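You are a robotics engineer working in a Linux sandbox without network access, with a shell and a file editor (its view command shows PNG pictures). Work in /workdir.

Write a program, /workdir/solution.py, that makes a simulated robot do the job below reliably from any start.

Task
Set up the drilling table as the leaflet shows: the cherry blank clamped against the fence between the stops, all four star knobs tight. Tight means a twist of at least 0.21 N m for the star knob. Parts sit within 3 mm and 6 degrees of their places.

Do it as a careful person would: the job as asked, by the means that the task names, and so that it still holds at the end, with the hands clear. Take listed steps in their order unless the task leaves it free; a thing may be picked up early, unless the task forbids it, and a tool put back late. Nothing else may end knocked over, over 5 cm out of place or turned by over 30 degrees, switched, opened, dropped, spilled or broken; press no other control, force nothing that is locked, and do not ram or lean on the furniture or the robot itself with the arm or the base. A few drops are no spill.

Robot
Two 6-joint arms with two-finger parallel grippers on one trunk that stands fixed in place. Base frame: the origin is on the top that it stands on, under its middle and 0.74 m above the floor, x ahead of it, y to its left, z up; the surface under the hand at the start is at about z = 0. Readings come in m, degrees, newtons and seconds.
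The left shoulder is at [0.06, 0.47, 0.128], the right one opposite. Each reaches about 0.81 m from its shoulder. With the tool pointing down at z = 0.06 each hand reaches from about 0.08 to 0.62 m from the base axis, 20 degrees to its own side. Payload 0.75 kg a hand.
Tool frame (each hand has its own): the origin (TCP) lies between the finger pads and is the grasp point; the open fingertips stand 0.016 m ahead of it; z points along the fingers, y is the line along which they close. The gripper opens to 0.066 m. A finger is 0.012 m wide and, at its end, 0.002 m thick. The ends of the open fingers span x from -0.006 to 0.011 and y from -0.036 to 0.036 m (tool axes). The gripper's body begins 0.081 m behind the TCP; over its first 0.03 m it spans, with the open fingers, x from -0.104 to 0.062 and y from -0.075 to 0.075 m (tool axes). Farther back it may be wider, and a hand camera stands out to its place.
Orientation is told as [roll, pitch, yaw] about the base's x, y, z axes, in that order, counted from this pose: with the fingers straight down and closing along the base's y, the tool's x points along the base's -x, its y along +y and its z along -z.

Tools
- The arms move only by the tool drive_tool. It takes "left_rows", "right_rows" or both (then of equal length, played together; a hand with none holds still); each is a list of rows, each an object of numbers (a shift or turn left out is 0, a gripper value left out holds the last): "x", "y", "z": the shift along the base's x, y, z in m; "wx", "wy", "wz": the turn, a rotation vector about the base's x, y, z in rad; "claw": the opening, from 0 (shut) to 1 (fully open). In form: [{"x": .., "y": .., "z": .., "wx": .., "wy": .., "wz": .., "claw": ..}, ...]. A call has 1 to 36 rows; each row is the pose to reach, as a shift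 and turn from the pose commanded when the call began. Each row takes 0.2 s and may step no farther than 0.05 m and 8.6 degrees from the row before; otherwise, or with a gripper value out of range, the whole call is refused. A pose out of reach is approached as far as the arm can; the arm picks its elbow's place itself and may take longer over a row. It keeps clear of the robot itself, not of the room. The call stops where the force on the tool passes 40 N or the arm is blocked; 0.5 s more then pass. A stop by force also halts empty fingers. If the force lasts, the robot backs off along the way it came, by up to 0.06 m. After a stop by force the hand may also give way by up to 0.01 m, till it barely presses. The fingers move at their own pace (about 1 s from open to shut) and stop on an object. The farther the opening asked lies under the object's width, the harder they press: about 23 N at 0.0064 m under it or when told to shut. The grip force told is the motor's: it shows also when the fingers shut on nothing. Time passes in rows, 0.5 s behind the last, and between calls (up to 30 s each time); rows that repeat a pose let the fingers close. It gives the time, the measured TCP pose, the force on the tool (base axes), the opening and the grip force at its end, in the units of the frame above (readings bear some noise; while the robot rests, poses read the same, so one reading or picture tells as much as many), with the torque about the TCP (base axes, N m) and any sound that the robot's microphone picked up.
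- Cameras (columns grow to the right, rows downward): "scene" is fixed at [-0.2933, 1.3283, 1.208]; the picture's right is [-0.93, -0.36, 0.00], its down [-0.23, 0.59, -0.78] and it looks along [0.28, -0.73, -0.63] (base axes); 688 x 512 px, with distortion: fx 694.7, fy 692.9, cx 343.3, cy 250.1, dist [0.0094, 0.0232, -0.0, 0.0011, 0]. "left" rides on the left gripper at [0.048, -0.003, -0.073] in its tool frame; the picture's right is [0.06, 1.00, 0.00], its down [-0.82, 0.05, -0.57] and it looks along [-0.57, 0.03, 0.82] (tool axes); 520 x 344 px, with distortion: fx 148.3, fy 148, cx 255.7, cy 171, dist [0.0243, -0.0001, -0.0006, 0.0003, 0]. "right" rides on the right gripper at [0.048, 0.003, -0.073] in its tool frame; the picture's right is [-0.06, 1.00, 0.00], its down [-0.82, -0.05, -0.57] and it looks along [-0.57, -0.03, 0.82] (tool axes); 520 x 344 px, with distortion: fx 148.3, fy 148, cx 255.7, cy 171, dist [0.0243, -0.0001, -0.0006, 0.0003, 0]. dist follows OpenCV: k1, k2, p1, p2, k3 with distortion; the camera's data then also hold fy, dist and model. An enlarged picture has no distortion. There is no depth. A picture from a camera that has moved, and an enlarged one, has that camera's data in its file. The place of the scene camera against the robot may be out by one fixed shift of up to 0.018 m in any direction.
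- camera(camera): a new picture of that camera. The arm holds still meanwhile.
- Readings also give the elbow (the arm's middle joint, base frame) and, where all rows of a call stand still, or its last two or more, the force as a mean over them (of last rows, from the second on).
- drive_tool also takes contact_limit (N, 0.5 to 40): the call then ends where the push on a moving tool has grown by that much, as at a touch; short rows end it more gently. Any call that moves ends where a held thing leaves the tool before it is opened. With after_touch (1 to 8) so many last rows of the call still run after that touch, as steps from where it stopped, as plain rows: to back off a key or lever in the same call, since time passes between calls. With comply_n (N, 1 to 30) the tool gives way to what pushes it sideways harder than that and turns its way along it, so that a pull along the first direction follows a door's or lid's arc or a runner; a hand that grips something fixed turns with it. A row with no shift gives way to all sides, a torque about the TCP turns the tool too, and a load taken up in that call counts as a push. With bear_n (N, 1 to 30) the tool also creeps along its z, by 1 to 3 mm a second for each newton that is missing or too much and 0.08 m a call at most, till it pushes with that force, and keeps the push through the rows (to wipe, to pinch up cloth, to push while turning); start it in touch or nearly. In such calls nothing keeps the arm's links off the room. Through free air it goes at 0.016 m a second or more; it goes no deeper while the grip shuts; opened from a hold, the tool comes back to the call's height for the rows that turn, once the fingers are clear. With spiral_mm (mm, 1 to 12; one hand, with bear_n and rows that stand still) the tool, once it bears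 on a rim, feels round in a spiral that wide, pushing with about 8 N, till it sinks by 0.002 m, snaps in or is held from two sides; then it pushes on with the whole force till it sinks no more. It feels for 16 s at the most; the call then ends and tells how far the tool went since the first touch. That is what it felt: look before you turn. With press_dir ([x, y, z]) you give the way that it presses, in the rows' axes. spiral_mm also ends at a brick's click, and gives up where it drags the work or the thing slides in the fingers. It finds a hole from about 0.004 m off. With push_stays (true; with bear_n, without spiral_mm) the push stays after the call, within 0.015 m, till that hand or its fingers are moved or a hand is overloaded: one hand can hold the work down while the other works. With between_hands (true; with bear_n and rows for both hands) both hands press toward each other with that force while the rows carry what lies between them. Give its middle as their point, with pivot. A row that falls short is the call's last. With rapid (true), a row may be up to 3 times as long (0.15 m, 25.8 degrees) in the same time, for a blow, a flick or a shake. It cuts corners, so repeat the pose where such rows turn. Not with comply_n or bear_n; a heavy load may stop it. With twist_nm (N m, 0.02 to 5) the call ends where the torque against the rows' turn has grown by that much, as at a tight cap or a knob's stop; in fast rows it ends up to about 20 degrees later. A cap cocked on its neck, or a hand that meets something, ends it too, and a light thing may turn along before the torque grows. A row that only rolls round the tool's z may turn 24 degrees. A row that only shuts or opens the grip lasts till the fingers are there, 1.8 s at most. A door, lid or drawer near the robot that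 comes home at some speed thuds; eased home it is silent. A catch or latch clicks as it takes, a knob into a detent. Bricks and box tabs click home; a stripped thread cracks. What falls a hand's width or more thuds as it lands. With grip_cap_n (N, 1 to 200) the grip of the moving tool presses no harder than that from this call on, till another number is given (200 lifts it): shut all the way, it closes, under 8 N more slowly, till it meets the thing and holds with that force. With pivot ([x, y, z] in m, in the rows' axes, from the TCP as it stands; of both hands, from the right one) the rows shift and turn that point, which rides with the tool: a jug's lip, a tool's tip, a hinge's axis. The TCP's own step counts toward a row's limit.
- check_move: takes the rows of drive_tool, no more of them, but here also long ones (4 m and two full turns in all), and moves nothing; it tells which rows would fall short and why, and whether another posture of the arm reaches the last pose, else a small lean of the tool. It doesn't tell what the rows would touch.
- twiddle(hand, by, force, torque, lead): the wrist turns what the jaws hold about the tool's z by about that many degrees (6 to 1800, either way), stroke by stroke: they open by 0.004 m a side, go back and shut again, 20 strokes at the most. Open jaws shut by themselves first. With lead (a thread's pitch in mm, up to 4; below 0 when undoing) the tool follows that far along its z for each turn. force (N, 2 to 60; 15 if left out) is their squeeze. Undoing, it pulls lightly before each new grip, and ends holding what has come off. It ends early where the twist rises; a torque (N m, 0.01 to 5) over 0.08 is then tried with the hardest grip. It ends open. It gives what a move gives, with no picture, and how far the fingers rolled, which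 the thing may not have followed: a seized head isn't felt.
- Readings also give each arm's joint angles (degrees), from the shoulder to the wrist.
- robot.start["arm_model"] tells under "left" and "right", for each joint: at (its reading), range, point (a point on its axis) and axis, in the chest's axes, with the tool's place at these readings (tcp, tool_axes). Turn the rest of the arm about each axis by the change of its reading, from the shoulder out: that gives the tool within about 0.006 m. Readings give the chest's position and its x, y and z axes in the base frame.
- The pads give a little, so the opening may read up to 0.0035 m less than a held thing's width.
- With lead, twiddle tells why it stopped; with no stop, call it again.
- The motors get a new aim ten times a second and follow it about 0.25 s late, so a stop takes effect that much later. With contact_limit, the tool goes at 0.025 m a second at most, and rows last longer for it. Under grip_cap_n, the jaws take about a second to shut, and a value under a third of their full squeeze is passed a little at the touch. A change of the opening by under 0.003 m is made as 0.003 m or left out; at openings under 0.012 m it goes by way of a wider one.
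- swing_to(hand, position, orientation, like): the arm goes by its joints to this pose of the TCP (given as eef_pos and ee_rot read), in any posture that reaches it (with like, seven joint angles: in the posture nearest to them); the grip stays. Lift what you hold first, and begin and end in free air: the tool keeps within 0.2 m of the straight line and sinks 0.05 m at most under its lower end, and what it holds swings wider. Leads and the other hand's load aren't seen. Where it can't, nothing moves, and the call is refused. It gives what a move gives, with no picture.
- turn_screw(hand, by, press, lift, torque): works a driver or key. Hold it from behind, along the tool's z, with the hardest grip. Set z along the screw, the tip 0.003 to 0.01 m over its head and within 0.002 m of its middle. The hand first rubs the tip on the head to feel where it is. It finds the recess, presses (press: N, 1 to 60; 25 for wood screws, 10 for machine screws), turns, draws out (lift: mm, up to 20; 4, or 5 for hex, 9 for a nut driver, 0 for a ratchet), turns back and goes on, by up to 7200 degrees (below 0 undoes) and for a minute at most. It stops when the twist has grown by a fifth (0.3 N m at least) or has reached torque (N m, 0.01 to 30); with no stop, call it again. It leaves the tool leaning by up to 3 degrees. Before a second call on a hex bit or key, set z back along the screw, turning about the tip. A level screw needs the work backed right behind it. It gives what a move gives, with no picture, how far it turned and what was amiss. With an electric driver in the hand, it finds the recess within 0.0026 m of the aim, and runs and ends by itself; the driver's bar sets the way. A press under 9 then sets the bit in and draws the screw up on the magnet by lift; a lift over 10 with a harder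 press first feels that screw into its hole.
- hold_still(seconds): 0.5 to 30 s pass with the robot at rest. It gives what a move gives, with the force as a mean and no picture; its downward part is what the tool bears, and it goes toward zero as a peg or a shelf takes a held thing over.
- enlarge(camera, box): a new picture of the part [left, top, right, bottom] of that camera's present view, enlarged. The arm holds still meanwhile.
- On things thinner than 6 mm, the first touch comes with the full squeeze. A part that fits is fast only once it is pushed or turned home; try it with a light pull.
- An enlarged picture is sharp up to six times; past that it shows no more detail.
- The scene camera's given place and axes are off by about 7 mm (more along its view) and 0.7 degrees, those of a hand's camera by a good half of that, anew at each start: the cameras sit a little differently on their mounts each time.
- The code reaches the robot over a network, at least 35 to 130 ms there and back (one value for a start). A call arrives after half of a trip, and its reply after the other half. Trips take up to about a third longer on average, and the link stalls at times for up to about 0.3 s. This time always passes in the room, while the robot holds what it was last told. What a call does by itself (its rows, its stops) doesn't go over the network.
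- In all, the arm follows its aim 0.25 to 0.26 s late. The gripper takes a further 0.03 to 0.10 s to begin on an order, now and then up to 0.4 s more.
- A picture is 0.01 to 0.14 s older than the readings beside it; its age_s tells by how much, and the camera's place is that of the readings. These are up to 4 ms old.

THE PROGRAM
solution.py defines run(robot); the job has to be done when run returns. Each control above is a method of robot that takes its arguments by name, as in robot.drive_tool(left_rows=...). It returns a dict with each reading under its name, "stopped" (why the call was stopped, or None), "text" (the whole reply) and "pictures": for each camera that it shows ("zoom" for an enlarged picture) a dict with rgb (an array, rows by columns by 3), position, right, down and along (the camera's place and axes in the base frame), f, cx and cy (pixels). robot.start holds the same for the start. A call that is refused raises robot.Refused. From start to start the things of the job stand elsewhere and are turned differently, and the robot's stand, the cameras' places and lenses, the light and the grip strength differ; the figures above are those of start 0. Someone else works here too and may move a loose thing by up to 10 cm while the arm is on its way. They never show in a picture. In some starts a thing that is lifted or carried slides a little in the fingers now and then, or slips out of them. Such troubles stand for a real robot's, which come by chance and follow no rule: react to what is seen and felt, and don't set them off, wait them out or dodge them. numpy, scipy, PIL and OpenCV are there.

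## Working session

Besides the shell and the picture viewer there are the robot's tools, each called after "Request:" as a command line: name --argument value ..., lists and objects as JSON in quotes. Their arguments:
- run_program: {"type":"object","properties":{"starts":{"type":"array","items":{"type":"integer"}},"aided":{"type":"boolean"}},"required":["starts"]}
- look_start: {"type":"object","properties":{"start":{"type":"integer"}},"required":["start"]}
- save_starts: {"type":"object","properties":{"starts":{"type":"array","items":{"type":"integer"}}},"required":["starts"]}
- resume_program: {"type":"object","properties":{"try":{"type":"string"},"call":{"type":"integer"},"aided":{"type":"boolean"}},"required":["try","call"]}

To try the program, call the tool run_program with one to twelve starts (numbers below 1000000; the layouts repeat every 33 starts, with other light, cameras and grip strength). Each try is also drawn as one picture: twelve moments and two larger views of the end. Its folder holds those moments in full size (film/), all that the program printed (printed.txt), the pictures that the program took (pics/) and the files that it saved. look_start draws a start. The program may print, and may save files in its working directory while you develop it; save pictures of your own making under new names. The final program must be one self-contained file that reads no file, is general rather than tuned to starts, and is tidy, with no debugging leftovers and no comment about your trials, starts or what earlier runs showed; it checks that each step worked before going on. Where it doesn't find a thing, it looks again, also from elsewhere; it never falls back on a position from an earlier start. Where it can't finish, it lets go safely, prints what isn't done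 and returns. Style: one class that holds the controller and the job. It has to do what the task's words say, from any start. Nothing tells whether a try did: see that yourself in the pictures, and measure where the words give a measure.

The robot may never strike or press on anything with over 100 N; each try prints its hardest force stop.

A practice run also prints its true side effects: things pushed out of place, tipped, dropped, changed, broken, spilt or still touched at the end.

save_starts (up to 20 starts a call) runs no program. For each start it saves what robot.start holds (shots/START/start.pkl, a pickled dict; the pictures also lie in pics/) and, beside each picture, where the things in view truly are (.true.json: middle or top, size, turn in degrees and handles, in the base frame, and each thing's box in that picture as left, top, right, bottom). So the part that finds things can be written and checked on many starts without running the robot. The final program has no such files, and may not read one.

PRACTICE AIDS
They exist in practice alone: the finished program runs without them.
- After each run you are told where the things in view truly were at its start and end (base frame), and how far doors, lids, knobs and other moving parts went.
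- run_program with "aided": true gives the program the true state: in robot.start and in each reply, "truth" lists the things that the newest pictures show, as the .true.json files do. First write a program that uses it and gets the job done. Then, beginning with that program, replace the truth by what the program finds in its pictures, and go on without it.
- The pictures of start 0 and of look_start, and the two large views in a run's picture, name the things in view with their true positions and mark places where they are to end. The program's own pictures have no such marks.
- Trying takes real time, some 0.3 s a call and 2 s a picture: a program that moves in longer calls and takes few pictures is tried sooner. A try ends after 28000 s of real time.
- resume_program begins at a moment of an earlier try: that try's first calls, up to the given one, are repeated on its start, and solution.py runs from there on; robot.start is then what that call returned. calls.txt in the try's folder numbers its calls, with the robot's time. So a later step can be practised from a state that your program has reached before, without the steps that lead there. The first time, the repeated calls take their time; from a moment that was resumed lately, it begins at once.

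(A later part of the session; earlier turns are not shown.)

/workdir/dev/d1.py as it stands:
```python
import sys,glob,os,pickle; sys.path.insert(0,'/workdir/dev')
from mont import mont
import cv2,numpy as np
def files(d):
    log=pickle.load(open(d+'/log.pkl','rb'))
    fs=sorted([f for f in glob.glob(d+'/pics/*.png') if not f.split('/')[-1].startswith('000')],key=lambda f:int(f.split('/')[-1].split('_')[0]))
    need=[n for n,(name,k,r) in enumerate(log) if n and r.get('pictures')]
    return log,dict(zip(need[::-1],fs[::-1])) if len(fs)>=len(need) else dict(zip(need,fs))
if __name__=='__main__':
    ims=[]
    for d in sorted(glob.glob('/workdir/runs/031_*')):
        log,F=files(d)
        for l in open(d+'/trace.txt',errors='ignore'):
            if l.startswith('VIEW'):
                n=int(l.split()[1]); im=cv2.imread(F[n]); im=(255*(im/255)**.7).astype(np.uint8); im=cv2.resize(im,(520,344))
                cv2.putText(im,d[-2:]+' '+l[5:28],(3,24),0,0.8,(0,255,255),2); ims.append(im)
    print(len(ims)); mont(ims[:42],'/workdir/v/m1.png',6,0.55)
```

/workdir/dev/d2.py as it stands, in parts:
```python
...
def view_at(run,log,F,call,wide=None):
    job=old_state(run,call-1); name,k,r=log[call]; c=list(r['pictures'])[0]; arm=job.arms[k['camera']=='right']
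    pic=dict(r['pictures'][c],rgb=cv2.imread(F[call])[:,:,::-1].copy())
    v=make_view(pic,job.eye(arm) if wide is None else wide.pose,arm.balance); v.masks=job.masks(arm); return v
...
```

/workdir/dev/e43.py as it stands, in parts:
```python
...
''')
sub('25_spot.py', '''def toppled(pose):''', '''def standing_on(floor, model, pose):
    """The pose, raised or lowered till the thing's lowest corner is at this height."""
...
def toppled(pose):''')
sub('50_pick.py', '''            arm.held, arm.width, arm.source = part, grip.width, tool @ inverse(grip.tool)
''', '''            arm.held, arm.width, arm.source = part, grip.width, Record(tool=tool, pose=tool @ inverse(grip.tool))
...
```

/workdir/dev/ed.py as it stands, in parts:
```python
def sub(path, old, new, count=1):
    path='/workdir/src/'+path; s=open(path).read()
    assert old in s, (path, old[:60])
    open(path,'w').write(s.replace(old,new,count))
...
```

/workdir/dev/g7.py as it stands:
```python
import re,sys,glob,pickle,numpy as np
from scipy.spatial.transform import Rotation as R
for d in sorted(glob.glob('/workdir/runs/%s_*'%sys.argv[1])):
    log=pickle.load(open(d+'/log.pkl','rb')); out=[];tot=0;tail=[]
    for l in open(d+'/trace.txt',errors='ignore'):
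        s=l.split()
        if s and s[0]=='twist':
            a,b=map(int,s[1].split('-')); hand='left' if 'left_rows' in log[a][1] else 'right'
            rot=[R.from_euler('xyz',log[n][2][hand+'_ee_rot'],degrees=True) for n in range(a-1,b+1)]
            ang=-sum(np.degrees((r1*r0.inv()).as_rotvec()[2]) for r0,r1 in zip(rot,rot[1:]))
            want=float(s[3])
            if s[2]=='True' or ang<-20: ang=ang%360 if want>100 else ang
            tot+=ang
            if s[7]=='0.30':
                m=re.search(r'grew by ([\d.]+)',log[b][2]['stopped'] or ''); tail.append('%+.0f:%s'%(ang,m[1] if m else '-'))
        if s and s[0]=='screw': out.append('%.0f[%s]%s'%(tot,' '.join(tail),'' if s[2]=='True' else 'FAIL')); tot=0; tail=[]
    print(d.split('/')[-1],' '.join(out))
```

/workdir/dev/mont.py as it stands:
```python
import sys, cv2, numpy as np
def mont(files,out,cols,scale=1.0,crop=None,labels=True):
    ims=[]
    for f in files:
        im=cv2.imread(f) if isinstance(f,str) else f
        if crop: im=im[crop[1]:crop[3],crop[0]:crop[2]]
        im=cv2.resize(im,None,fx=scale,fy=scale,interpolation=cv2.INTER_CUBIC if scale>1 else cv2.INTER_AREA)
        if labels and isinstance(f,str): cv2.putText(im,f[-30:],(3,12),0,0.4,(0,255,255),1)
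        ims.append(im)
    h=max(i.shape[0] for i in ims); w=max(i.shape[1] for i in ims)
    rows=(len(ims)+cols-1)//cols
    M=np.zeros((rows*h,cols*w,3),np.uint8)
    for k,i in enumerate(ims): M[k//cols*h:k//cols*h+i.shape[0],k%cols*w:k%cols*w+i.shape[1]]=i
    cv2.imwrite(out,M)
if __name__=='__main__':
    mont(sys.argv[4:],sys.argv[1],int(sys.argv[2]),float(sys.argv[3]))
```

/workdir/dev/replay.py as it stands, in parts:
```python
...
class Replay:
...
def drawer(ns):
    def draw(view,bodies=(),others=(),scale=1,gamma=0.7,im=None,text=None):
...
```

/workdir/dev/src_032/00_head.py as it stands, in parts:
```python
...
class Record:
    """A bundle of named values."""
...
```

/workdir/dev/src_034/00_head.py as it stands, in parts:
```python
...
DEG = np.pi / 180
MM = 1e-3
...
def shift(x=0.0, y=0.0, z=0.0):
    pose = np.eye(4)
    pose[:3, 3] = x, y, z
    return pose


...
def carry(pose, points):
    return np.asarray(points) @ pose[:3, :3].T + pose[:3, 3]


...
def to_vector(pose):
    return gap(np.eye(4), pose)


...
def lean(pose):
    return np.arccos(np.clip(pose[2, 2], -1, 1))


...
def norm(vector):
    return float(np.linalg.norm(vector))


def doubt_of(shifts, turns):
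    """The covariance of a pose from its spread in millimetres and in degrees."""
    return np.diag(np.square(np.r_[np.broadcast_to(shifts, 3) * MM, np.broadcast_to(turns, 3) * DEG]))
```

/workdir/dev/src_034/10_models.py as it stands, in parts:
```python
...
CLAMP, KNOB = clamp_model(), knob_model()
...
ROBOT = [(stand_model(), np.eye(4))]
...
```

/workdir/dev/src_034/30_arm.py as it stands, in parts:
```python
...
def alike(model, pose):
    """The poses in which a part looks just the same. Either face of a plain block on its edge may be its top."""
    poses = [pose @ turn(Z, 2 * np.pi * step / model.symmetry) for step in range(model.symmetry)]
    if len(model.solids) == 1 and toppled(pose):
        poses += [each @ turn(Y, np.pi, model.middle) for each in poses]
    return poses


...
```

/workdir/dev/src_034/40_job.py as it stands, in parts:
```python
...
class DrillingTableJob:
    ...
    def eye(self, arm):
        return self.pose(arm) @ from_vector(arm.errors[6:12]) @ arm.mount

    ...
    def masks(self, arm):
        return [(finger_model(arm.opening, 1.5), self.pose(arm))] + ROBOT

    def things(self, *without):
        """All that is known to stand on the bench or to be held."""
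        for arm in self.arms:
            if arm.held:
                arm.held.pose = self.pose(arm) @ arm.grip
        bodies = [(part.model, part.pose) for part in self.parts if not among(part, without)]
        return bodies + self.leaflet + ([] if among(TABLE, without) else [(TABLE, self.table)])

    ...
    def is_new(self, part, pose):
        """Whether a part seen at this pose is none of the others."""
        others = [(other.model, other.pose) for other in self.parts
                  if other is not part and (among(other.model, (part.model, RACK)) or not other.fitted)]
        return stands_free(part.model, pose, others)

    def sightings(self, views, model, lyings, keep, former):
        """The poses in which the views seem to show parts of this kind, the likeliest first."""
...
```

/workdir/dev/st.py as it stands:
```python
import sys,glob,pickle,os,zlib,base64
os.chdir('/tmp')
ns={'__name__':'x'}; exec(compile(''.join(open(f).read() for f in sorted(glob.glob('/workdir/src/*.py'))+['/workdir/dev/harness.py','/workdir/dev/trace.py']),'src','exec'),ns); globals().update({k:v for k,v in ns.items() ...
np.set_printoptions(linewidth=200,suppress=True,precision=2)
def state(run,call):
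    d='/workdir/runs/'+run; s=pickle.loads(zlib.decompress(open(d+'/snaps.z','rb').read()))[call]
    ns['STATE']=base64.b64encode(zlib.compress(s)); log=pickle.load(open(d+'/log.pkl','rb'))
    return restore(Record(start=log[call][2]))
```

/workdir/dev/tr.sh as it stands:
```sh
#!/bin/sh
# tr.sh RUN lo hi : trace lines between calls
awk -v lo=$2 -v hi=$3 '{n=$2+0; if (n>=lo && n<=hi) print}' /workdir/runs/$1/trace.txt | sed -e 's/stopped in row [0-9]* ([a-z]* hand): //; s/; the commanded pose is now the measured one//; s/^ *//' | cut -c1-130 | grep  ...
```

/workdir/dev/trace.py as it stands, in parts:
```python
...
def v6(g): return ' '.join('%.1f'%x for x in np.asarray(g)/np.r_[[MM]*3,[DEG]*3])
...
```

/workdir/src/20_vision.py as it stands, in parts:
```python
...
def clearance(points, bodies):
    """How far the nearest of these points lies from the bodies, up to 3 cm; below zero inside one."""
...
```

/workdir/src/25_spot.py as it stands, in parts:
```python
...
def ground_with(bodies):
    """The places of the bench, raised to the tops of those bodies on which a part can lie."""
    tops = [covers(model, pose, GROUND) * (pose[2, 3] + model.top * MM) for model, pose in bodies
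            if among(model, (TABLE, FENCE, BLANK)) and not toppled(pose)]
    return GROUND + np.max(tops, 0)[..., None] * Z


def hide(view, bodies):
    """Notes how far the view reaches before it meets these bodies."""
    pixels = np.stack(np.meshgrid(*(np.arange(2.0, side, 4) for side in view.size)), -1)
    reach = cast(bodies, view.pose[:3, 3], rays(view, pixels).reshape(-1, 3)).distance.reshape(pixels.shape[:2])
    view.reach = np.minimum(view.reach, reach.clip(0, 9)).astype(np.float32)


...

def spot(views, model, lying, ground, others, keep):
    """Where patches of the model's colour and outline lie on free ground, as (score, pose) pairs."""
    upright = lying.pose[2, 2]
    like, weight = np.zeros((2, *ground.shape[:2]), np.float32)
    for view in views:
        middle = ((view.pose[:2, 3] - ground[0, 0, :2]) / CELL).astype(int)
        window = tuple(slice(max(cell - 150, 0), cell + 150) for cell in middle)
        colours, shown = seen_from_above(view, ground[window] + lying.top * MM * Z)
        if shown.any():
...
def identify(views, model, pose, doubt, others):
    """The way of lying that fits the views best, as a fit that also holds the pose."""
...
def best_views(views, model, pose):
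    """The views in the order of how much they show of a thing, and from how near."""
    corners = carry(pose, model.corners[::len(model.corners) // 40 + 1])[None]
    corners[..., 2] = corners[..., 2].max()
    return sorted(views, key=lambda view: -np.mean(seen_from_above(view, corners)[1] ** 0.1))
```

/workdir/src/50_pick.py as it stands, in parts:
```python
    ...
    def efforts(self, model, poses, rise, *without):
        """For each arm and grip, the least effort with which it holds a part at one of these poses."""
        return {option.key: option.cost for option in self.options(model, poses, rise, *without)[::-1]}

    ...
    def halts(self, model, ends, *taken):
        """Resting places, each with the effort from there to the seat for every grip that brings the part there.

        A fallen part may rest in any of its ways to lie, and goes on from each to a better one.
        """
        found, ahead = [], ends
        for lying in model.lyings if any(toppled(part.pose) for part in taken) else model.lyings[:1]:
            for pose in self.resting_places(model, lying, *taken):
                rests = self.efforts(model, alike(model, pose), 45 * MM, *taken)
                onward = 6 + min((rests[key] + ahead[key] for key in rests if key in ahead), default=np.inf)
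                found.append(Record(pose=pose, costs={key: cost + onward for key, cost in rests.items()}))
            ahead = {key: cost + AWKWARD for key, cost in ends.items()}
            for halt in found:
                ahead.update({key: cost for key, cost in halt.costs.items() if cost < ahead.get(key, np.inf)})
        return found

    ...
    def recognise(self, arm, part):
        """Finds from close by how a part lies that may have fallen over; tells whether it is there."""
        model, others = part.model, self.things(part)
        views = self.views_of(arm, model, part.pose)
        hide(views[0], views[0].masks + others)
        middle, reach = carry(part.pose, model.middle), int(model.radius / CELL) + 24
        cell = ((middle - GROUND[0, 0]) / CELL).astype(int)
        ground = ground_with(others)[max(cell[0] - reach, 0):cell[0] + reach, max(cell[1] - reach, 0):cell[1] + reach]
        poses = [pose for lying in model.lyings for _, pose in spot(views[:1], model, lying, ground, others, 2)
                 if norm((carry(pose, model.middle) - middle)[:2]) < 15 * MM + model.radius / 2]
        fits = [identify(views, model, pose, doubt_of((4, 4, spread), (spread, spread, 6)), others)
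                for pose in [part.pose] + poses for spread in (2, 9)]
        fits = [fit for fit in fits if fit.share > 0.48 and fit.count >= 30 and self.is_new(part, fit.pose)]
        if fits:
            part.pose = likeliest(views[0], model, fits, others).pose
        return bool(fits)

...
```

View /workdir/v/m1.png

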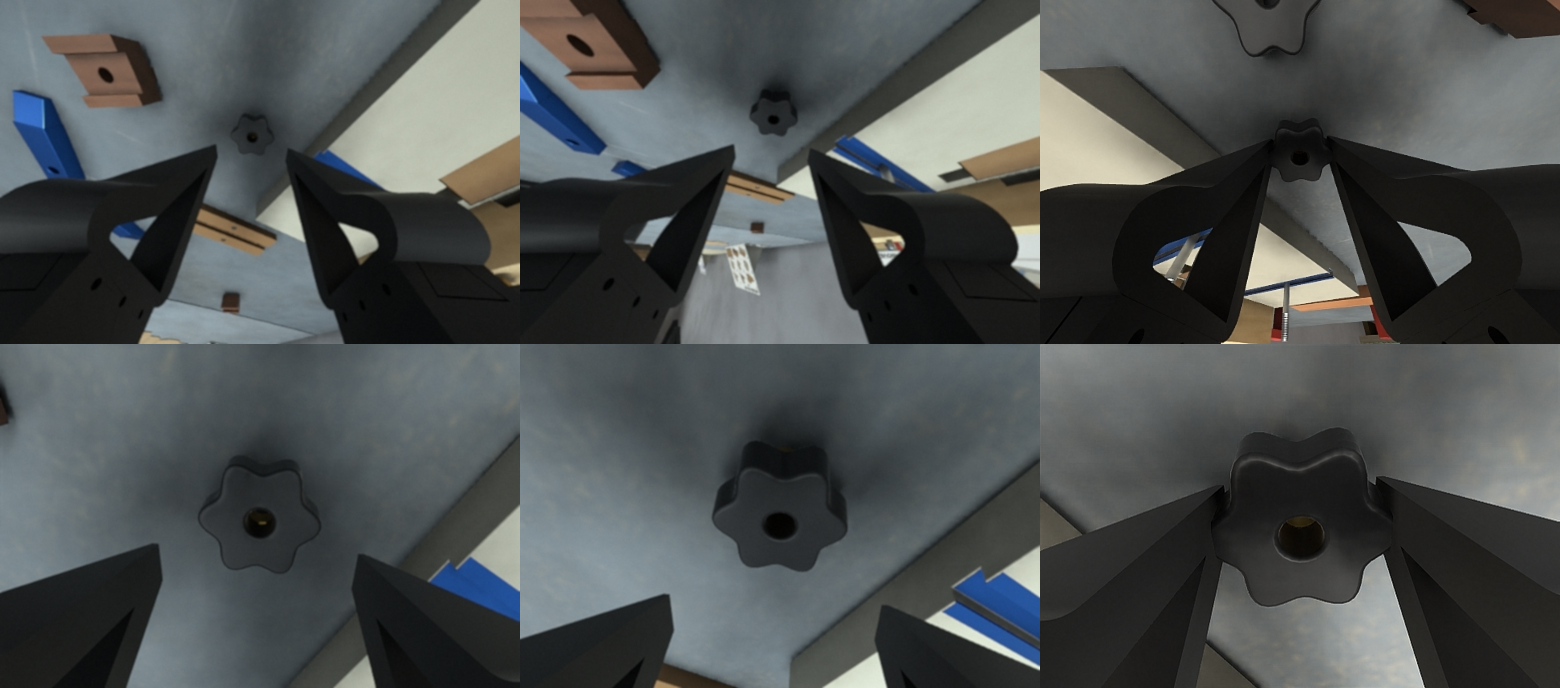

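```bash
cd /workdir && cat dev/d8.py; cat > dev/g11.py <<'EOF'
import sys; sys.path.insert(0,'/workdir/dev')
from d2 import *
run,n0,n1=sys.argv[1],int(sys.argv[2]),int(sys.argv[3])
log,F=files('/workdir/runs/'+run)
calls=[n for n in range(n0,n1+1) if log[n][0]=='camera' and log[n+1][0]!='enlarge']
views=[view_at(run,log,F,n) for n in calls]
job=state(run,calls[-1]-1); former=[p for p in job.parts if not p.fitted]
job.parts=[p for p in job.parts if p.fitted or p.model is not KNOB]
for v in views: hide(v,v.masks+job.things())
others=job.things(); ground=ground_with(others)
for ly in KNOB.lyings:
    for score,pose in spot(views,KNOB,ly,ground,others+ROBOT,7):
        fits=[identify([view],KNOB,pose,doubt_of((4,4,2),(1,1,5)),others) for view in best_views(views,KNOB,pose)[:2]]
        print(round(lean(ly.pose)/DEG),'%.2f'%score,(carry(pose,KNOB.middle)/MM).round(),[(round(f.share,2),f.count) for f in fits])
for p in job.sightings(views,KNOB,KNOB.lyings,7,former): print((carry(p,KNOB.middle)/MM).round(),round(lean(p)/DEG))
for n in range(calls[-1],n1):
    if log[n][0]=='enlarge': j=state(run,n); a=j.arms[log[n][1]['camera']=='right']; print(n,a.name,(j.pose(a)[:3,3]/MM).round())
EOF
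python3 dev/g11.py 039_start132 16 69
```

```text
# the first survey of earlier runs, with the present code
import sys; sys.path.insert(0,'/workdir/dev')
from d2 import *
for run in sys.argv[1:]:
    d='/workdir/runs/'+run
    try: log,F=files(d)
    except Exception as e: print(run,e); continue
    L=[l for l in open(d+'/trace.txt',errors='ignore') if l.startswith('survey')]
    n0,n1=map(int,L[0].split()[1].split('-'))
    views=[view_at(run,log,F,n) for n in range(n0,n1+1) if log[n][0]=='camera']
    job=old_state(run,n1); old=job.parts; job.parts=[]; t=time.time(); job.take_stock(views,None); s=''
    for p in old:
        ds=[(norm((carry(p.pose,p.model.middle)-carry(q.pose,q.model.middle))[:2])/MM,abs(wrap(heading(p.pose)-heading(q.pose),2*np.pi/p.model.symmetry))/DEG) for q in job.parts if q.model is p.model]
        m=min(ds,default=(99,99))
        if m[0]>2.5 or m[1]>3: s+=' %s %.0f %.0f'%(p.model.name,*m)
    print(run,len(old),len(job.parts),'%.0fs'%(time.time()-t),s,flush=True)
0 0.71 [ 207. -330.   11.] [(0.73, 28), (0.89, 31)]
0 0.68 [230. -22.  11.] [(0.76, 33), (0.62, 30)]
0 0.65 [ 225. -257.   11.] [(0.59, 27), (0.79, 33)]
0 0.29 [458. -75.  86.] [(0.29, 36), (0.31, 32)]
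0 0.27 [ 140. -552.   11.] [(0.3, 33), (0.0, 0)]
0 0.25 [  10. -370.   11.] [(0.33, 30), (0.3, 30)]
0 0.24 [465. -22.  86.] [(0.82, 28), (0.71, 26)]
54 0.64 [-45. 425.  16.] [(0.33, 27), (0.0, 0)]
54 0.63 [-115.  423.   16.] [(0.42, 23), (0.0, 0)]
54 0.60 [-102. -428.   16.] [(0.49, 24), (0.0, 0)]
54 0.49 [-75. 425.  16.] [(0.56, 21), (0.0, 0)]
54 0.47 [ -32. -425.   16.] [(0.3, 25), (0.0, 0)]
54 0.45 [445.  17.  91.] [(0.41, 27), (0.37, 21)]
54 0.41 [560. 663.  16.] [(0.23, 34), (0.0, 0)]
90 0.59 [-38. 425.  19.] [(0.27, 28), (0.0, 0)]
90 0.57 [-122.  423.   19.] [(0.33, 31), (0.0, 0)]
90 0.54 [-110. -428.   19.] [(0.33, 35), (0.0, 0)]
90 0.46 [ -8. 435.  19.] [(0.41, 26), (0.0, 0)]
90 0.45 [565. 663.  19.] [(0.17, 37), (0.0, 0)]
90 0.43 [-80. 425.  19.] [(0.22, 32), (0.0, 0)]
90 0.41 [55. -7. 19.] [(0.36, 21), (0.28, 23)]
180 0.63 [455. -47.  86.] [(0.22, 41), (0.23, 29)]
180 0.58 [455. -88.  86.] [(0.26, 44), (0.27, 35)]
180 0.49 [302. -88.  41.] [(0.22, 68), (0.25, 35)]
180 0.49 [565. 128.  11.] [(0.28, 24), (0.35, 20)]
180 0.44 [ 578. -180.   11.] [(0.33, 24), (0.39, 27)]
180 0.41 [302. -32.  41.] [(0.21, 56), (0.18, 55)]
180 0.37 [300. 165.  41.] [(0.23, 45), (0.24, 35)]
[ 209. -331.   12.] 0
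[ 226. -258.   13.] 1
[231. -23.  11.] 0
[ 209. -332.   13.] 0
[463.  -4.  88.] 0
[ 226. -258.   13.] 1
[234. -24.  13.] 22
[-75. 411.  13.] 54
[-103. -415.   14.] 53
[-107.  410.   14.] 54
[-32. 415.  14.] 55
[-13. 435.  18.] 90
[434.  10.  91.] 54
[-118.  416.   17.] 91
[ 590. -182.   13.] 180
[-110. -427.   19.] 89
[576. 134.  10.] 180
[ 41. -12.  20.] 91
[ -23. -411.   14.] 54
[  21. -376.   12.] 0
[455. -66.  88.] 0
[ 142. -564.   11.] 0
55 right [ 186. -350.   86.]
58 right [ 208. -282.   86.]
61 right [220. -51.  85.]
64 right [202. -27.  86.]
```

```bash
cd /workdir && cat > dev/g12.py <<'EOF'
# replay of recognise for a knob at a place
import sys; sys.path.insert(0,'/workdir/dev')
from d2 import *
ims=[]; draw=drawer(ns); run=sys.argv[1]; log,F=files('/workdir/runs/'+run); place=np.array(eval(sys.argv[2]))*MM
for call in map(int,sys.argv[3:]):
    wide=view_at(run,log,F,call); close=view_at(run,log,F,call+1,wide)
    job=state(run,call+1); arm=job.arms[log[call][1]['camera']=='right']; views=[wide,close]
    for v in views: v.pose=job.eye(arm); v.masks=job.masks(arm)
    part=Record(model=KNOB,pose=shift(*place),fitted=False); O=job.things()
    for spread in (2,9):
        f=identify(views,KNOB,part.pose,doubt_of((4,4,spread),(spread,spread,6)),O); print(call,f.share,f.count,v6(to_vector(f.pose)),job.is_new(part,f.pose))
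    print([(p.model.name,(p.pose[:3,3]/MM).round().tolist()) for p in job.parts if norm(p.pose[:3,3]-place)<.15])
    ims+=[draw(v,[(KNOB,f.pose)],O) for v in views]
mont(ims,'/workdir/v/m1.png',2,1.0)
EOF
python3 dev/g12.py 039_start132 231,-23,0 60 63
```

```text
60 0.02326849715465397 167 233.8 -23.3 0.2 0.0 0.1 91.1 True
60 0.027858294057755154 167 230.9 -25.1 -6.1 -6.9 3.2 44.9 True
[('walnut riser', [123.0, -42.0, 0.0])]
63 0.04543346486374428 165 230.7 -21.5 0.1 -0.1 0.1 136.2 True
63 0.04382949658667501 164 230.3 -20.6 -2.0 0.2 2.2 86.2 True
[('walnut riser', [123.0, -42.0, 0.0])]
```

View /workdir/v/m1.png

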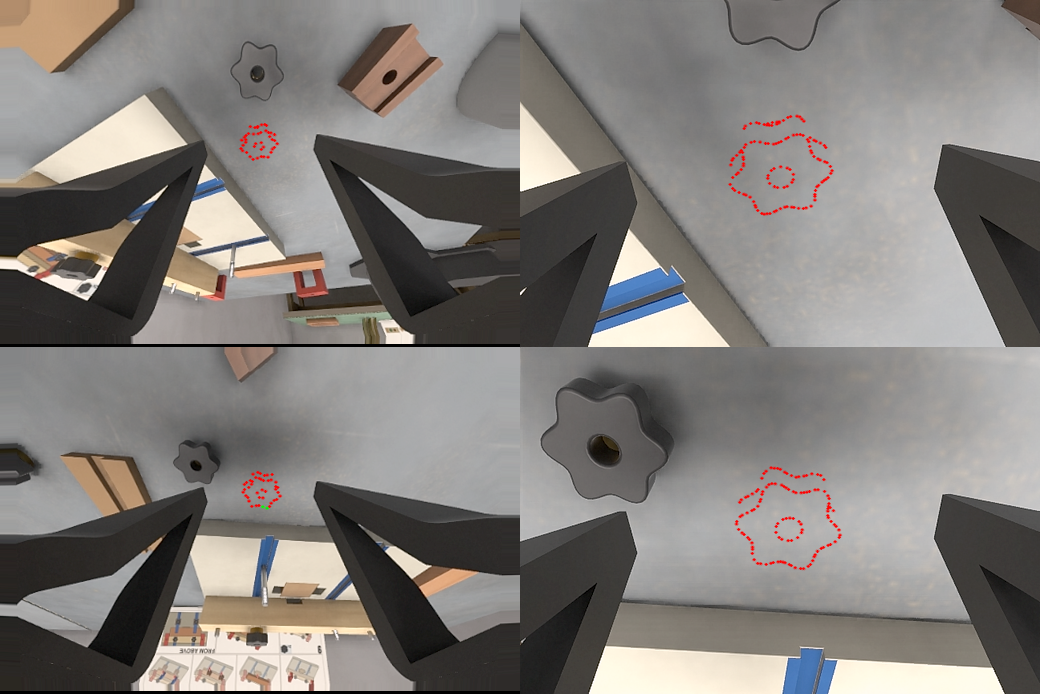

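```bash
cd /workdir && cat > dev/e44.py <<'EOF'
import sys; sys.path.insert(0,'/workdir/dev')
from ed import sub, between
sub('25_spot.py', '''def spot(views''', '''def rests(model, pose, others):
    """Whether a thing at this pose has the bench or another thing to lie on."""
    points = carry(pose, model.points)
    return min(points[:, 2].min(), clearance(points, others)) < 12 * MM


def spot(views''')
sub('50_pick.py', '''        fits = [fit for fit in fits if fit.share > 0.48 and fit.count >= 30 and self.is_new(part, fit.pose)]
''', '''        fits = [fit for fit in fits if fit.share > 0.48 and fit.count >= 30
                and self.is_new(part, fit.pose) and rests(model, fit.pose, others)]
''')
sub('50_pick.py', '''                rests = self.efforts(model, alike(model, pose), 45 * MM, *taken)
                onward = 6 + min((rests[key] + ahead[key] for key in rests if key in ahead), default=np.inf)
                found.append(Record(pose=pose, costs={key: cost + onward for key, cost in rests.items()}))
''', '''                here = self.efforts(model, alike(model, pose), 45 * MM, *taken)
                onward = 6 + min((here[key] + ahead[key] for key in here if key in ahead), default=np.inf)
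                found.append(Record(pose=pose, costs={key: cost + onward for key, cost in here.items()}))
''')
EOF
python3 dev/e44.py; ./mk.sh; python3 dev/lint.py; sh dev/sum.sh 038_start134 038_start136 038_start138 038_start139 038_start140 038_start144 038_start146 038_start147 038_start149; python3 dev/g7.py 038
```

```text
unused ['__init__', '_']
undefined set()
1847 lines; longest 120
038_start134: feel 2 tq 8 | 
  examine 907-908 False star knob 0.05 -135.3 -398.1 1.6 0.4 0.4 107.5
  survey 909-952 [knob knob]
  pick 906-952 False
  deliver 906-952 False
038_start136: feel 3 tq 8 | 
  examine 670-671 False cherry blank 0.00 22.6 -0.8 29.6 0.3 0.0 -179.8
038_start138: feel 3 tq 8 | 
038_start139: feel 2 tq 8 | 
  examine 84-85 False backer insert 0.00 97.4 349.8 -1.8 -0.2 -0.4 74.8
  survey 86-126 [fence blank block block arm arm riser riser knob knob knob knob insert]
  pick 83-126 False
  deliver 83-126 False
  m 546 drilling table 0.58 635 -0.1 0.0 -0.3 0.1 0.1 0.0
  m 546 drilling table 0.58 630 -0.1 0.4 -0.8 0.3 0.3 0.1
  m 551 drilling table 0.55 589 -0.3 0.1 0.0 0.0 0.2 -0.1
  m 551 drilling table 0.55 589 -0.5 0.2 0.0 0.1 0.3 -0.1
  m 559 drilling table 0.45 557 1.2 -0.6 0.8 -0.2 0.0 0.2
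  m 559 drilling table 0.45 556 1.0 -0.7 1.1 -0.3 0.2 0.2
  EVENT 683 right None None [right hand out of reach approached as far as the arm can] held None 39.4 -89.2 37.0 -28.
  EVENT 684 right None None [right hand out of reach approached as far as the arm can] held None 41.4 -88.7 36.2 -28.
  pick 679-688 False
  deliver 679-688 False
038_start140: feel 0 tq 8 | 
  examine 84-85 False backer insert 0.00 119.2 382.4 -1.3 -0.2 -1.6 27.9
  survey 86-126 [fence blank block block arm arm riser riser knob knob knob knob insert]
  pick 83-126 False
  deliver 83-126 False
  pick 1074-1076 False
  deliver 1074-1076 False
038_start144: feel 6 tq 8 | 
  examine 149-150 False star knob 0.01 25.8 -444.4 0.5 0.3 0.9 145.5
  survey 151-200 [blank block block arm arm riser riser knob knob knob knob]
  pick 148-200 False
  deliver 148-200 False
038_start146: feel 2 tq 8 | 
  examine 528-529 False stop block 0.00 -107.3 411.8 0.1 -0.2 0.1 161.0
  survey 530-573 [blank arm arm riser riser knob knob block block]
  pick 527-573 False
  deliver 527-573 False
038_start147: feel 2 tq 8 | 
  EVENT 550 right the held thing left the tool None [] held stop block 236.8 65.8 164.8 -11
  travel 550-550 False r z147.1 err -236.6 134.8 17.7 0.1 -0.7 89.8 F [3 8 4]
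  approach 550-550 None
  put_back 551-553 None
  survey 554-596 [blank arm arm riser riser knob knob block block]
  deliver 541-596 False
038_start149: feel 1 tq 8 | 
038_start132 2238[+5:-]
038_start134 2193[+8:-] 2229[+9:-] 2194[+6:-] 2337[+12:-]
038_start136 2180[+9:-] 2198[+5:-] 2235[+5:-] 2196[+5:-]
038_start138 2302[+7:-] 2180[+7:-] 2265[+1:-] 2209[+9:-]
038_start139 2243[+13:-] 2185[+5:-] 2236[+7:-] 2236[+6:-]
038_start140 2166[+6:-] 2262[+17:-] 2178[+6:-] 2214[+7:-]
038_start144 2145[+6:-] 2181[+6:-] 2177[+8:-] 2193[+4:-]
038_start146 2117[+10:-] 2180[+4:-] 2179[+8:-] 2195[+6:-]
038_start147 2193[+5:-] 2218[+4:-] 2194[+6:-] 2195[+5:-]
038_start149 2201[+1:-] 2566[+7:-] 2193[+9:-] 2204[+8:-]
```

```bash
cd /workdir && sh dev/tr.sh 038_start136 650 690 "follow|allows" | head -30; echo; sh dev/tr.sh 038_start139 540 565 "follow|allows" | head -30;  sh dev/tr.sh 038_start139 676 700 | head -30; echo; cat dev/g7.py; grep -a -n -E "choose_stroke|screw|twist.*False|INSTALLED star" runs/038_start149/trace.txt | cut -c1-130
```

```text
examine 660-661 True cherry blank 0.85 22.6 -2.2 29.6 0.3 0.0 -179.8
lies_home 662-661 True
park 662-662 None
travel 662-663 True r z83.0 err -1.3 -0.1 0.0 -0.2 -0.1 0.1 F [3, 3, 0]
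m 664 drilling table 0.92 163 0.1 0.7 0.1 0.0 0.1 -0.1
push 662-669 True
examine 670-671 False cherry blank 0.00 22.6 -0.8 29.6 0.3 0.0 -179.8
lies_home 672-671 True
plan 672-672 walnut riser cost 3.6 right at [246.0, -393.0, 27.0] slant 6 via None
travel 673-673 True r z68.6 err 1.7 0.4 0.5 -0.0 0.1 -0.2 F [4, 1, 1]
examine 674-675 True walnut riser 0.76 -140.4 -452.0 0.8 0.2 0.2 100.2
claw 678-678 0.0 -> 39.2 32.4 N
m 681 walnut riser 0.60 382 -0.4 0.3 0.5 0.1 -0.2 0.1
check_grip 680-681 True -139.6 -451.3 35.0 -0.2 -0.1 -79.8
pick 673-681 True
travel 682-682 True r z115.3 err 0.2 -0.3 -0.0 -0.1 -0.0 -0.1 F [9, 13, 3]
m 684 drilling table 0.93 397 0.5 0.9 -0.2 -0.0 -0.0 -0.1
m 684 walnut riser 0.75 383 0.0 -0.0 -0.0 -0.0 0.3 -0.0
check_grip 683-684 True -43.9 -70.0 87.3 -0.4 -0.1 -0.2
m 687 drilling table 0.94 402 0.0 0.0 -0.0 -0.0 -0.0 0.0
m 687 walnut riser 0.74 383 -0.0 -0.0 0.0 0.0 -0.1 0.0
check_grip 686-687 True -44.9 -69.8 83.1 0.1 -0.1 0.1
approach 682-688 ..
lower 689-690 True level 48.4 miss -0.4 -0.2 45.6 -0.1 0.2 -0.2
sink 689-700 True
deliver 673-705 True
install 672-705 INSTALLED walnut riser -45.3 -70.2 25.5 0.1 0.0 -0.0

m 541 drilling table 0.61 657 -2.2 0.5 -0.3 0.2 0.3 -0.2
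m 541 stop block 0.78 284 -0.2 -0.0 0.2 -0.5 0.3 -0.1
check_grip 540-541 True 72.0 137.0 85.4 -0.5 1.5 179.9
m 546 drilling table 0.58 635 -0.1 0.0 -0.3 0.1 0.1 0.0
m 546 drilling table 0.58 630 -0.1 0.4 -0.8 0.3 0.3 0.1
m 546 stop block 0.78 286 0.0 0.0 0.0 -0.2 -0.0 0.0
check_grip 545-546 True 70.4 136.4 78.8 0.0 -0.0 -179.8
lower 548-549 True level 40.0 miss -0.6 0.4 36.4 0.1 0.4 0.2
m 551 drilling table 0.55 589 -0.3 0.1 0.0 0.0 0.2 -0.1
m 551 drilling table 0.55 589 -0.5 0.2 0.0 0.1 0.3 -0.1
m 551 stop block 0.75 287 -0.0 0.0 0.0 -0.1 -0.2 0.0
check_grip 550-551 True 70.0 136.7 66.4 -0.9 -0.1 -179.8
lower 552-557 True level 0.0 miss -0.5 -0.3 -1.3 0.0 0.1 0.1
m 559 drilling table 0.45 557 1.2 -0.6 0.8 -0.2 0.0 0.2
m 559 drilling table 0.45 556 1.0 -0.7 1.1 -0.3 0.2 0.2
m 559 stop block 0.79 254 0.0 -0.1 -0.2 -0.5 -0.1 -0.0
check_grip 558-559 True 70.1 135.8 28.9 -0.3 -0.7 -179.9
sink 548-559 True
claw 560-561 39.0 -> 39.4 0.0 N
let_go 560-562 None
examine 563-564 True stop block 0.83 70.4 135.3 28.8 0.0 -0.7 -179.8
plan 565-566 cherry blank cost 9.8 left at [248.0, 225.0, 22.0] slant 11 via None
install 565-594 INSTALLED cherry blank -4.8 2.2 29.8 0.2 0.4 -179.9
examine 676-677 True walnut riser 0.69 -44.7 -70.0 25.0 0.1 -0.4 0.1
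allows 678-678 True 37.5 -91.7 68.3 -28.5 171.8 1.5
plan 678-678 walnut riser cost 6.6 right at [41.0, -90.0, 27.0] slant 6 via None
travel 679-679 True r z68.3 err 0.0 0.6 0.1 0.2 0.2 -0.1 F [0, -1, -2]
examine 680-681 True walnut riser 0.71 -296.6 -49.3 -0.2 -0.4 -0.5 109.4
follow 682-682 True r z54.1 err -0.4 -0.9 0.3 -0.0 0.0 0.1 F [1, -3, -2]
EVENT 683 right None None ['right hand out of reach, approached as far as the arm can'] held None 39.4 -89.2 37.0 -28.
follow 683-683 False r z27.1 err -2.4 -0.1 9.9 -0.0 0.1 -0.0 F [-1, 4, 5]
EVENT 684 right None None ['right hand out of reach, approached as far as the arm can'] held None 41.4 -88.7 36.2 -28.
follow 684-684 False r z27.1 err -0.4 0.4 9.1 0.2 0.1 -0.2 F [-1, 4, 4]
follow 685-685 True r z68.1 err -0.8 -2.4 1.4 0.3 -0.3 -0.0 F [2, -8, -4]
travel 686-686 True r z89.8 err 1.2 3.0 0.9 -0.1 0.1 0.1 F [-1, 1, -2]
recognise 687-688 True walnut riser lean 1 at [ 40. -89.  14.]
look_over 686-688 True
find_again 686-688 None
pick 679-688 False
deliver 679-688 False
allows 689-689 False 46.9 -87.1 67.3 28.7 -172.2 0.9
allows 690-690 True 43.8 -101.7 66.7 -98.8 -138.3 -11.3
plan 689-690 walnut riser cost 8.8 right at [41.0, -93.0, 26.0] slant 12 via None
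travel 691-692 True r z66.7 err 1.1 0.3 -0.5 0.0 -0.1 -0.1 F [2, -3, -2]
examine 693-694 True walnut riser 0.82 -296.3 -49.9 -0.0 -0.6 -0.7 109.4
follow 695-695 True r z53.3 err -0.1 0.0 -0.1 0.1 -0.1 -0.0 F [2, 2, -1]
follow 696-696 True r z26.3 err 1.1 1.5 0.1 0.1 0.2 0.1 F [0, 1, 1]
claw 697-698 0.0 -> 37.4 20.7 N
follow 699-699 True r z61.3 err -0.5 -0.4 -0.7 0.1 0.0 0.0 F [0, -2, -3]
check_grip 700-701 True -294.4 -58.7 33.6 -0.4 -0.2 -70.5
pick 691-701 True
deliver 691-728 True
install 678-728 INSTALLED walnut riser -45.0 69.9 25.1 -0.4 -0.8 -179.9

import re,sys,glob,pickle,numpy as np
from scipy.spatial.transform import Rotation as R
for d in sorted(glob.glob('/workdir/runs/%s_*'%sys.argv[1])):
    log=pickle.load(open(d+'/log.pkl','rb')); out=[];tot=0;tail=[]
    for l in open(d+'/trace.txt',errors='ignore'):
        s=l.split()
        if s and s[0]=='twist':
            a,b=map(int,s[1].split('-')); hand='left' if 'left_rows' in log[a][1] else 'right'
            rot=[R.from_euler('xyz',log[n][2][hand+'_ee_rot'],degrees=True) for n in range(a-1,b+1)]
            ang=-sum(np.degrees((r1*r0.inv()).as_rotvec()[2]) for r0,r1 in zip(rot,rot[1:]))
            want=float(s[3])
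            if s[2]=='True' or ang<-20: ang=ang%360 if want>100 else ang
            tot+=ang
            if s[7]=='0.30':
                m=re.search(r'grew by ([\d.]+)',log[b][2]['stopped'] or ''); tail.append('%+.0f:%s'%(ang,m[1] if m else '-'))
        if s and s[0]=='screw': out.append('%.0f[%s]%s'%(tot,' '.join(tail),'' if s[2]=='True' else 'FAIL')); tot=0; tail=[]
    print(d.split('/')[-1],' '.join(out))
137:install 151-184 INSTALLED star knob 69.5 -70.6 83.7 0.3 1.1 134.4
138: choose_stroke 185-184 right cost 10.0 swing 30 slant 30
338: twist 388-388 False 60 by 6.0 tq 0.15 now 61.9 M [0.04, -0.38, -0.44] op 31.9
346: twist 395-395 False 22 by 1.2 tq 0.30 now 61.2 M [-0.09, -0.48, -0.37] op 31.9
350:screw 185-400 True
420:install 401-459 INSTALLED star knob 69.7 70.3 84.9 -0.7 -1.2 -15.1
421: choose_stroke 460-459 left cost 3.2 swing 120 slant 0
485: twist 542-542 False 241 by 6.0 tq 0.15 now -86.6 M [0.11, 0.25, -0.26] op 35.7
493: twist 549-549 False 22 by 1.2 tq 0.30 now -33.7 M [0.08, 0.0, -0.06] op 36.3
497:screw 460-554 True
1011:install 939-972 INSTALLED star knob -46.0 -71.5 74.6 -1.8 1.9 30.0
1012: choose_stroke 973-972 right cost 4.0 swing 120 slant 0
1067: twist 1044-1044 False 240 by 6.0 tq 0.15 now 155.9 M [-0.17, 0.25, -0.22] op 32.1
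1076: twist 1052-1052 False 22 by 1.2 tq 0.30 now 86.9 M [-0.06, 0.39, -0.06] op 32.1
1080:screw 973-1057 True
1125:install 1058-1093 INSTALLED star knob -45.6 68.8 74.2 -4.2 -2.5 -165.9
1126: choose_stroke 1094-1093 left cost 2.5 swing 120 slant 0
1183: twist 1167-1167 False 240 by 6.0 tq 0.15 now 9.5 M [0.02, -0.02, -0.23] op 31.9
1190: twist 1173-1173 False 22 by 1.2 tq 0.30 now -58.6 M [0.35, 0.12, 0.04] op 31.9
1194:screw 1094-1178 True
```

```bash
cd /workdir && sh dev/tr.sh 038_start149 460 556 "^m |allows" | cut -c1-110 | grep -v "claw.*50.0 ->" | head -90
```

```text
choose_stroke 460-459 left cost 3.2 swing 120 slant 0
travel 460-460 True l z138.0 err -0.2 0.7 3.5 -0.2 -0.2 0.0 F [-14, 11, -7]
examine 461-462 True star knob 0.78 69.5 70.2 85.0 -1.2 -0.8 44.9
follow 463-463 True l z123.0 err 0.2 -0.6 -0.2 0.2 0.2 -0.1 F [-1, 1, -3]
follow 464-464 True l z98.0 err 0.8 0.0 -0.3 -0.0 -0.0 0.1 F [2, -2, 0]
follow 465-465 True l z98.0 err -1.4 -1.7 1.6 -0.2 -0.2 -0.0 F [-4, 3, -3]
follow 466-466 True l z98.0 err 0.5 -1.4 -1.1 0.1 0.0 -0.0 F [11, -9, 2]
follow 467-467 True l z98.0 err -0.0 -1.0 -1.5 0.1 0.0 0.1 F [10, -9, 3]
claw 468-468 0.0 -> 30.4 26.1 N
follow 469-470 True l z95.6 err 0.3 0.5 -0.1 -0.2 -0.1 0.1 F [14, -10, 5]
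twist 469-470 True 235 by 6.0 tq 0.15 now -159.4 M [0.35, 0.34, 0.08] op 30.4
follow 473-474 True l z98.0 err 0.6 -1.4 0.3 0.0 0.0 -0.1 F [7, -6, 1]
claw 475-476 0.0 -> 32.3 25.8 N
follow 477-478 True l z97.3 err 0.8 2.6 0.1 -0.1 -0.4 0.6 F [-6, 7, -1]
twist 477-478 True 240 by 6.0 tq 0.15 now -159.2 M [-0.35, -0.23, 0.1] op 32.1
follow 481-482 True l z98.0 err -0.7 -0.7 -0.0 -0.1 -0.1 -0.1 F [-6, 5, -3]
claw 483-483 0.0 -> 32.1 25.8 N
follow 484-485 True l z97.4 err 0.2 1.4 -0.2 -0.3 -0.2 0.3 F [-15, 12, -5]
twist 484-485 True 240 by 6.0 tq 0.15 now -159.4 M [-0.24, -0.2, 0.1] op 32.1
follow 488-489 True l z98.0 err -0.7 -0.2 0.4 0.0 0.1 -0.1 F [-10, 8, -4]
claw 490-490 0.0 -> 32.3 26.2 N
follow 491-492 True l z97.8 err 0.3 1.7 -0.1 -0.1 -0.0 0.1 F [-2, 1, 0]
twist 491-492 True 240 by 6.0 tq 0.15 now -159.6 M [0.29, 0.13, 0.05] op 32.1
follow 495-496 True l z98.0 err -0.4 0.1 -1.8 0.1 0.2 0.2 F [12, -10, 3]
claw 497-497 0.0 -> 32.3 26.2 N
follow 498-499 True l z94.0 err -1.3 0.7 -0.8 0.2 0.3 0.0 F [11, -9, 3]
twist 498-499 True 240 by 6.0 tq 0.15 now -159.4 M [0.18, 0.42, -0.01] op 30.9
follow 501-502 True l z98.0 err 0.4 0.8 0.3 0.1 0.2 -0.1 F [1, -1, -1]
claw 503-503 0.0 -> 33.2 25.8 N
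follow 504-505 True l z96.9 err 0.5 4.9 0.5 0.5 0.1 0.6 F [-10, 10, -1]
twist 504-505 True 240 by 6.0 tq 0.15 now -159.2 M [-0.21, -0.03, 0.1] op 32.8
follow 508-509 True l z98.0 err 0.3 0.0 -2.6 0.1 0.1 -0.0 F [12, -11, 2]
claw 510-510 0.0 -> 32.1 26.3 N
follow 511-512 True l z94.5 err 10.2 10.4 0.1 0.5 -0.8 1.2 F [11, -2, 0]
twist 511-512 True 240 by 6.0 tq 0.15 now -159.0 M [0.33, 0.04, 0.02] op 31.9
follow 515-516 True l z98.0 err 0.1 0.0 -1.2 0.2 0.2 0.0 F [6, -7, -2]
claw 517-517 0.0 -> 32.1 25.8 N
follow 518-519 True l z95.7 err 8.8 10.4 0.5 0.7 -0.6 1.1 F [2, 6, -1]
twist 518-519 True 241 by 6.0 tq 0.15 now -159.2 M [-0.34, -0.19, 0.03] op 32.1
follow 522-523 True l z98.0 err 0.1 0.1 -2.0 0.1 0.1 -0.1 F [9, -8, 1]
claw 524-524 0.0 -> 33.4 25.3 N
follow 525-526 True l z94.9 err 3.6 6.2 -0.2 1.0 0.0 0.9 F [-2, 4, 0]
twist 525-526 True 240 by 6.0 tq 0.15 now -159.3 M [-0.1, 0.14, 0.02] op 33.2
follow 529-530 True l z98.0 err -0.1 2.1 -5.4 0.4 0.4 0.2 F [18, -14, 2]
follow 531-531 True l z98.0 err -0.2 0.6 4.2 -0.3 -0.4 0.0 F [6, -6, 1]
follow 532-532 True l z98.0 err 0.3 0.1 6.5 -0.3 -0.5 0.0 F [-11, 9, -5]
follow 533-533 True l z98.0 err 0.4 -0.4 2.6 -0.3 -0.3 0.0 F [10, -8, 3]
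claw 534-534 0.0 -> 33.0 26.2 N
follow 535-536 True l z99.3 err 9.8 9.6 0.0 0.3 -1.2 1.2 F [-3, 10, -10]
twist 535-536 True 240 by 6.0 tq 0.15 now -159.0 M [-0.65, -0.65, 0.06] op 32.8
follow 539-540 True l z98.0 err -0.2 0.0 0.2 0.1 0.1 -0.2 F [-11, 9, -5]
claw 541-541 0.0 -> 35.7 26.1 N
EVENT 542 left the torque grew by the amount asked None [] held None 461.2 135.8 97.4 123
follow 542-542 False l z97.1 err -0.2 2.6 0.2 0.2 -0.2 73.4 F [1, -1, 1]
twist 542-542 False 241 by 6.0 tq 0.15 now -86.6 M [0.11, 0.25, -0.26] op 35.7
follow 545-545 True l z98.0 err 1.9 0.1 9.1 0.4 -1.1 1.1 F [-2, 2, -3]
follow 546-546 True l z98.0 err -0.5 -1.4 1.2 -0.1 0.0 0.1 F [9, -8, 2]
follow 547-547 True l z98.0 err -0.2 -1.3 1.4 -0.1 -0.2 0.1 F [10, -8, 3]
claw 548-548 0.0 -> 36.3 26.1 N
EVENT 549 left the torque grew by the amount asked None [] held None 464.4 132.9 99.5 52.
follow 549-549 False l z99.4 err -0.2 -0.3 0.1 -0.2 0.0 14.8 F [-1, 0, 0]
twist 549-549 False 22 by 1.2 tq 0.30 now -33.7 M [0.08, 0.0, -0.06] op 36.3
follow 552-552 True l z134.9 err 1.9 -1.8 11.4 -1.0 -1.3 0.4 F [10, -9, 5]
examine 553-554 True star knob 0.76 68.6 70.7 78.3 -1.3 -0.9 74.2
screw 460-554 True
examine 555-556 True maple fence 0.78 69.9 -0.6 30.0 -0.0 -0.0 0.4
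```

```bash
cd /workdir && cat > dev/g13.py <<'EOF'
import sys,glob,numpy as np
for d in sorted(sum((glob.glob('/workdir/runs/%s_*'%a) for a in sys.argv[1:]),[])):
    out=[];errs=[];ws=[];prev=None;tag=''
    for l in open(d+'/trace.txt',errors='ignore'):
        s=l.split()
        if not s: continue
        if s[0]=='choose_stroke': errs=[];ws=[];tag=s[2][0]+s[6]
        if s[0]=='twist' and prev[0]=='follow':
            i=prev.index('err'); errs.append(np.hypot(float(prev[i+1]),float(prev[i+2]))); ws.append(float(s[-1]))
        if s[0]=='screw' and errs: out.append('%s %.0f/%.1f'%(tag,max(errs),ws[-1])+('*' if max(errs)>4.5 else ' '))
        prev=s
    print(d.split('/')[-1][4:].ljust(9),' '.join(o.ljust(15) for o in out))
EOF
python3 dev/g13.py 033 034 038
```

```text
start75   r60 2/32.0      l60 6/32.0*     r120 2/32.0     l120 2/32.0    
start84   r30 4/32.0      l120 7/33.7*    r60 2/32.0      l120 2/32.0    
start88   r30 4/32.0      l120 4/33.0     r120 3/32.0     l120 3/32.0    
start89   r30 3/32.0      l120 3/32.0     r120 3/32.0     l120 3/32.0    
start90   r30 3/31.8      l120 7/34.3*    r60 2/31.8      l120 2/31.8    
start91   r30 3/32.0      l120 2/32.0     r60 2/31.7      l120 2/32.0    
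start92   r120 9/32.0*    l30 3/31.9      r120 2/32.0     l120 3/31.9    
start94   r30 4/31.9      l120 2/32.2     r60 2/31.9      l120 3/31.9    
start95   r60 4/32.1      l60 7/32.1*     r120 3/31.9     l120 2/32.1    
start98   r30 4/32.0      l120 4/33.8     r120 2/32.2     l120 2/32.0    
start100  r30 4/31.8      l120 4/32.0     r120 2/32.0     l120 3/32.0    
start102  r30 2/31.9      l120 1/32.3     r120 3/32.3     l120 1/32.3    
start104  r30 4/31.9      l120 14/35.2*   r120 2/31.9     l120 2/31.8    
start109  r60 6/32.0*     l60 4/32.0      r120 1/32.0     l120 2/32.0    
start110  r30 2/32.0      l120 16/32.0*   r60 3/32.0      l120 2/32.0    
start112  r60 2/31.9      l60 6/31.9*     r120 2/31.9     l120 2/32.0    
start115  r30 4/31.7      l120 9/32.3*    r60 3/31.7      l120 2/31.7    
start118  r120 6/32.6*    l30 2/32.0      r120 3/32.0     l120 3/32.0    
start120  r60 5/32.0*     l30 3/32.0      r120 4/32.0     l120 2/32.0    
start126  r60 2/32.0      l60 4/32.0      r120 3/32.0     l120 3/32.0    
start132  r30 2/31.9     
start134  r30 4/31.8      l120 5/33.3*    r120 4/31.8     l120 3/31.8    
start136  r30 6/32.0*     l120 5/32.8*    r120 2/32.0     l120 2/32.0    
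start138  r30 3/31.8      l120 3/32.2     r60 2/31.8      l120 2/32.0    
start139  r120 4/33.1     l60 4/32.0      r120 1/32.4     l120 2/32.0    
start140  r30 6/32.0*     l120 4/32.1     r120 2/31.9     l120 3/31.8    
start144  r30 3/31.8      l120 4/32.1     r120 2/32.0     l120 2/32.0    
start146  r30 2/32.0      l120 2/32.0     r60 2/32.0      l120 3/32.0    
start147  r30 4/31.9      l120 5/31.9*    r120 3/32.2     l120 2/31.9    
start149  r30 4/31.9      l120 15/36.3*   r120 3/32.1     l120 3/31.9    
```

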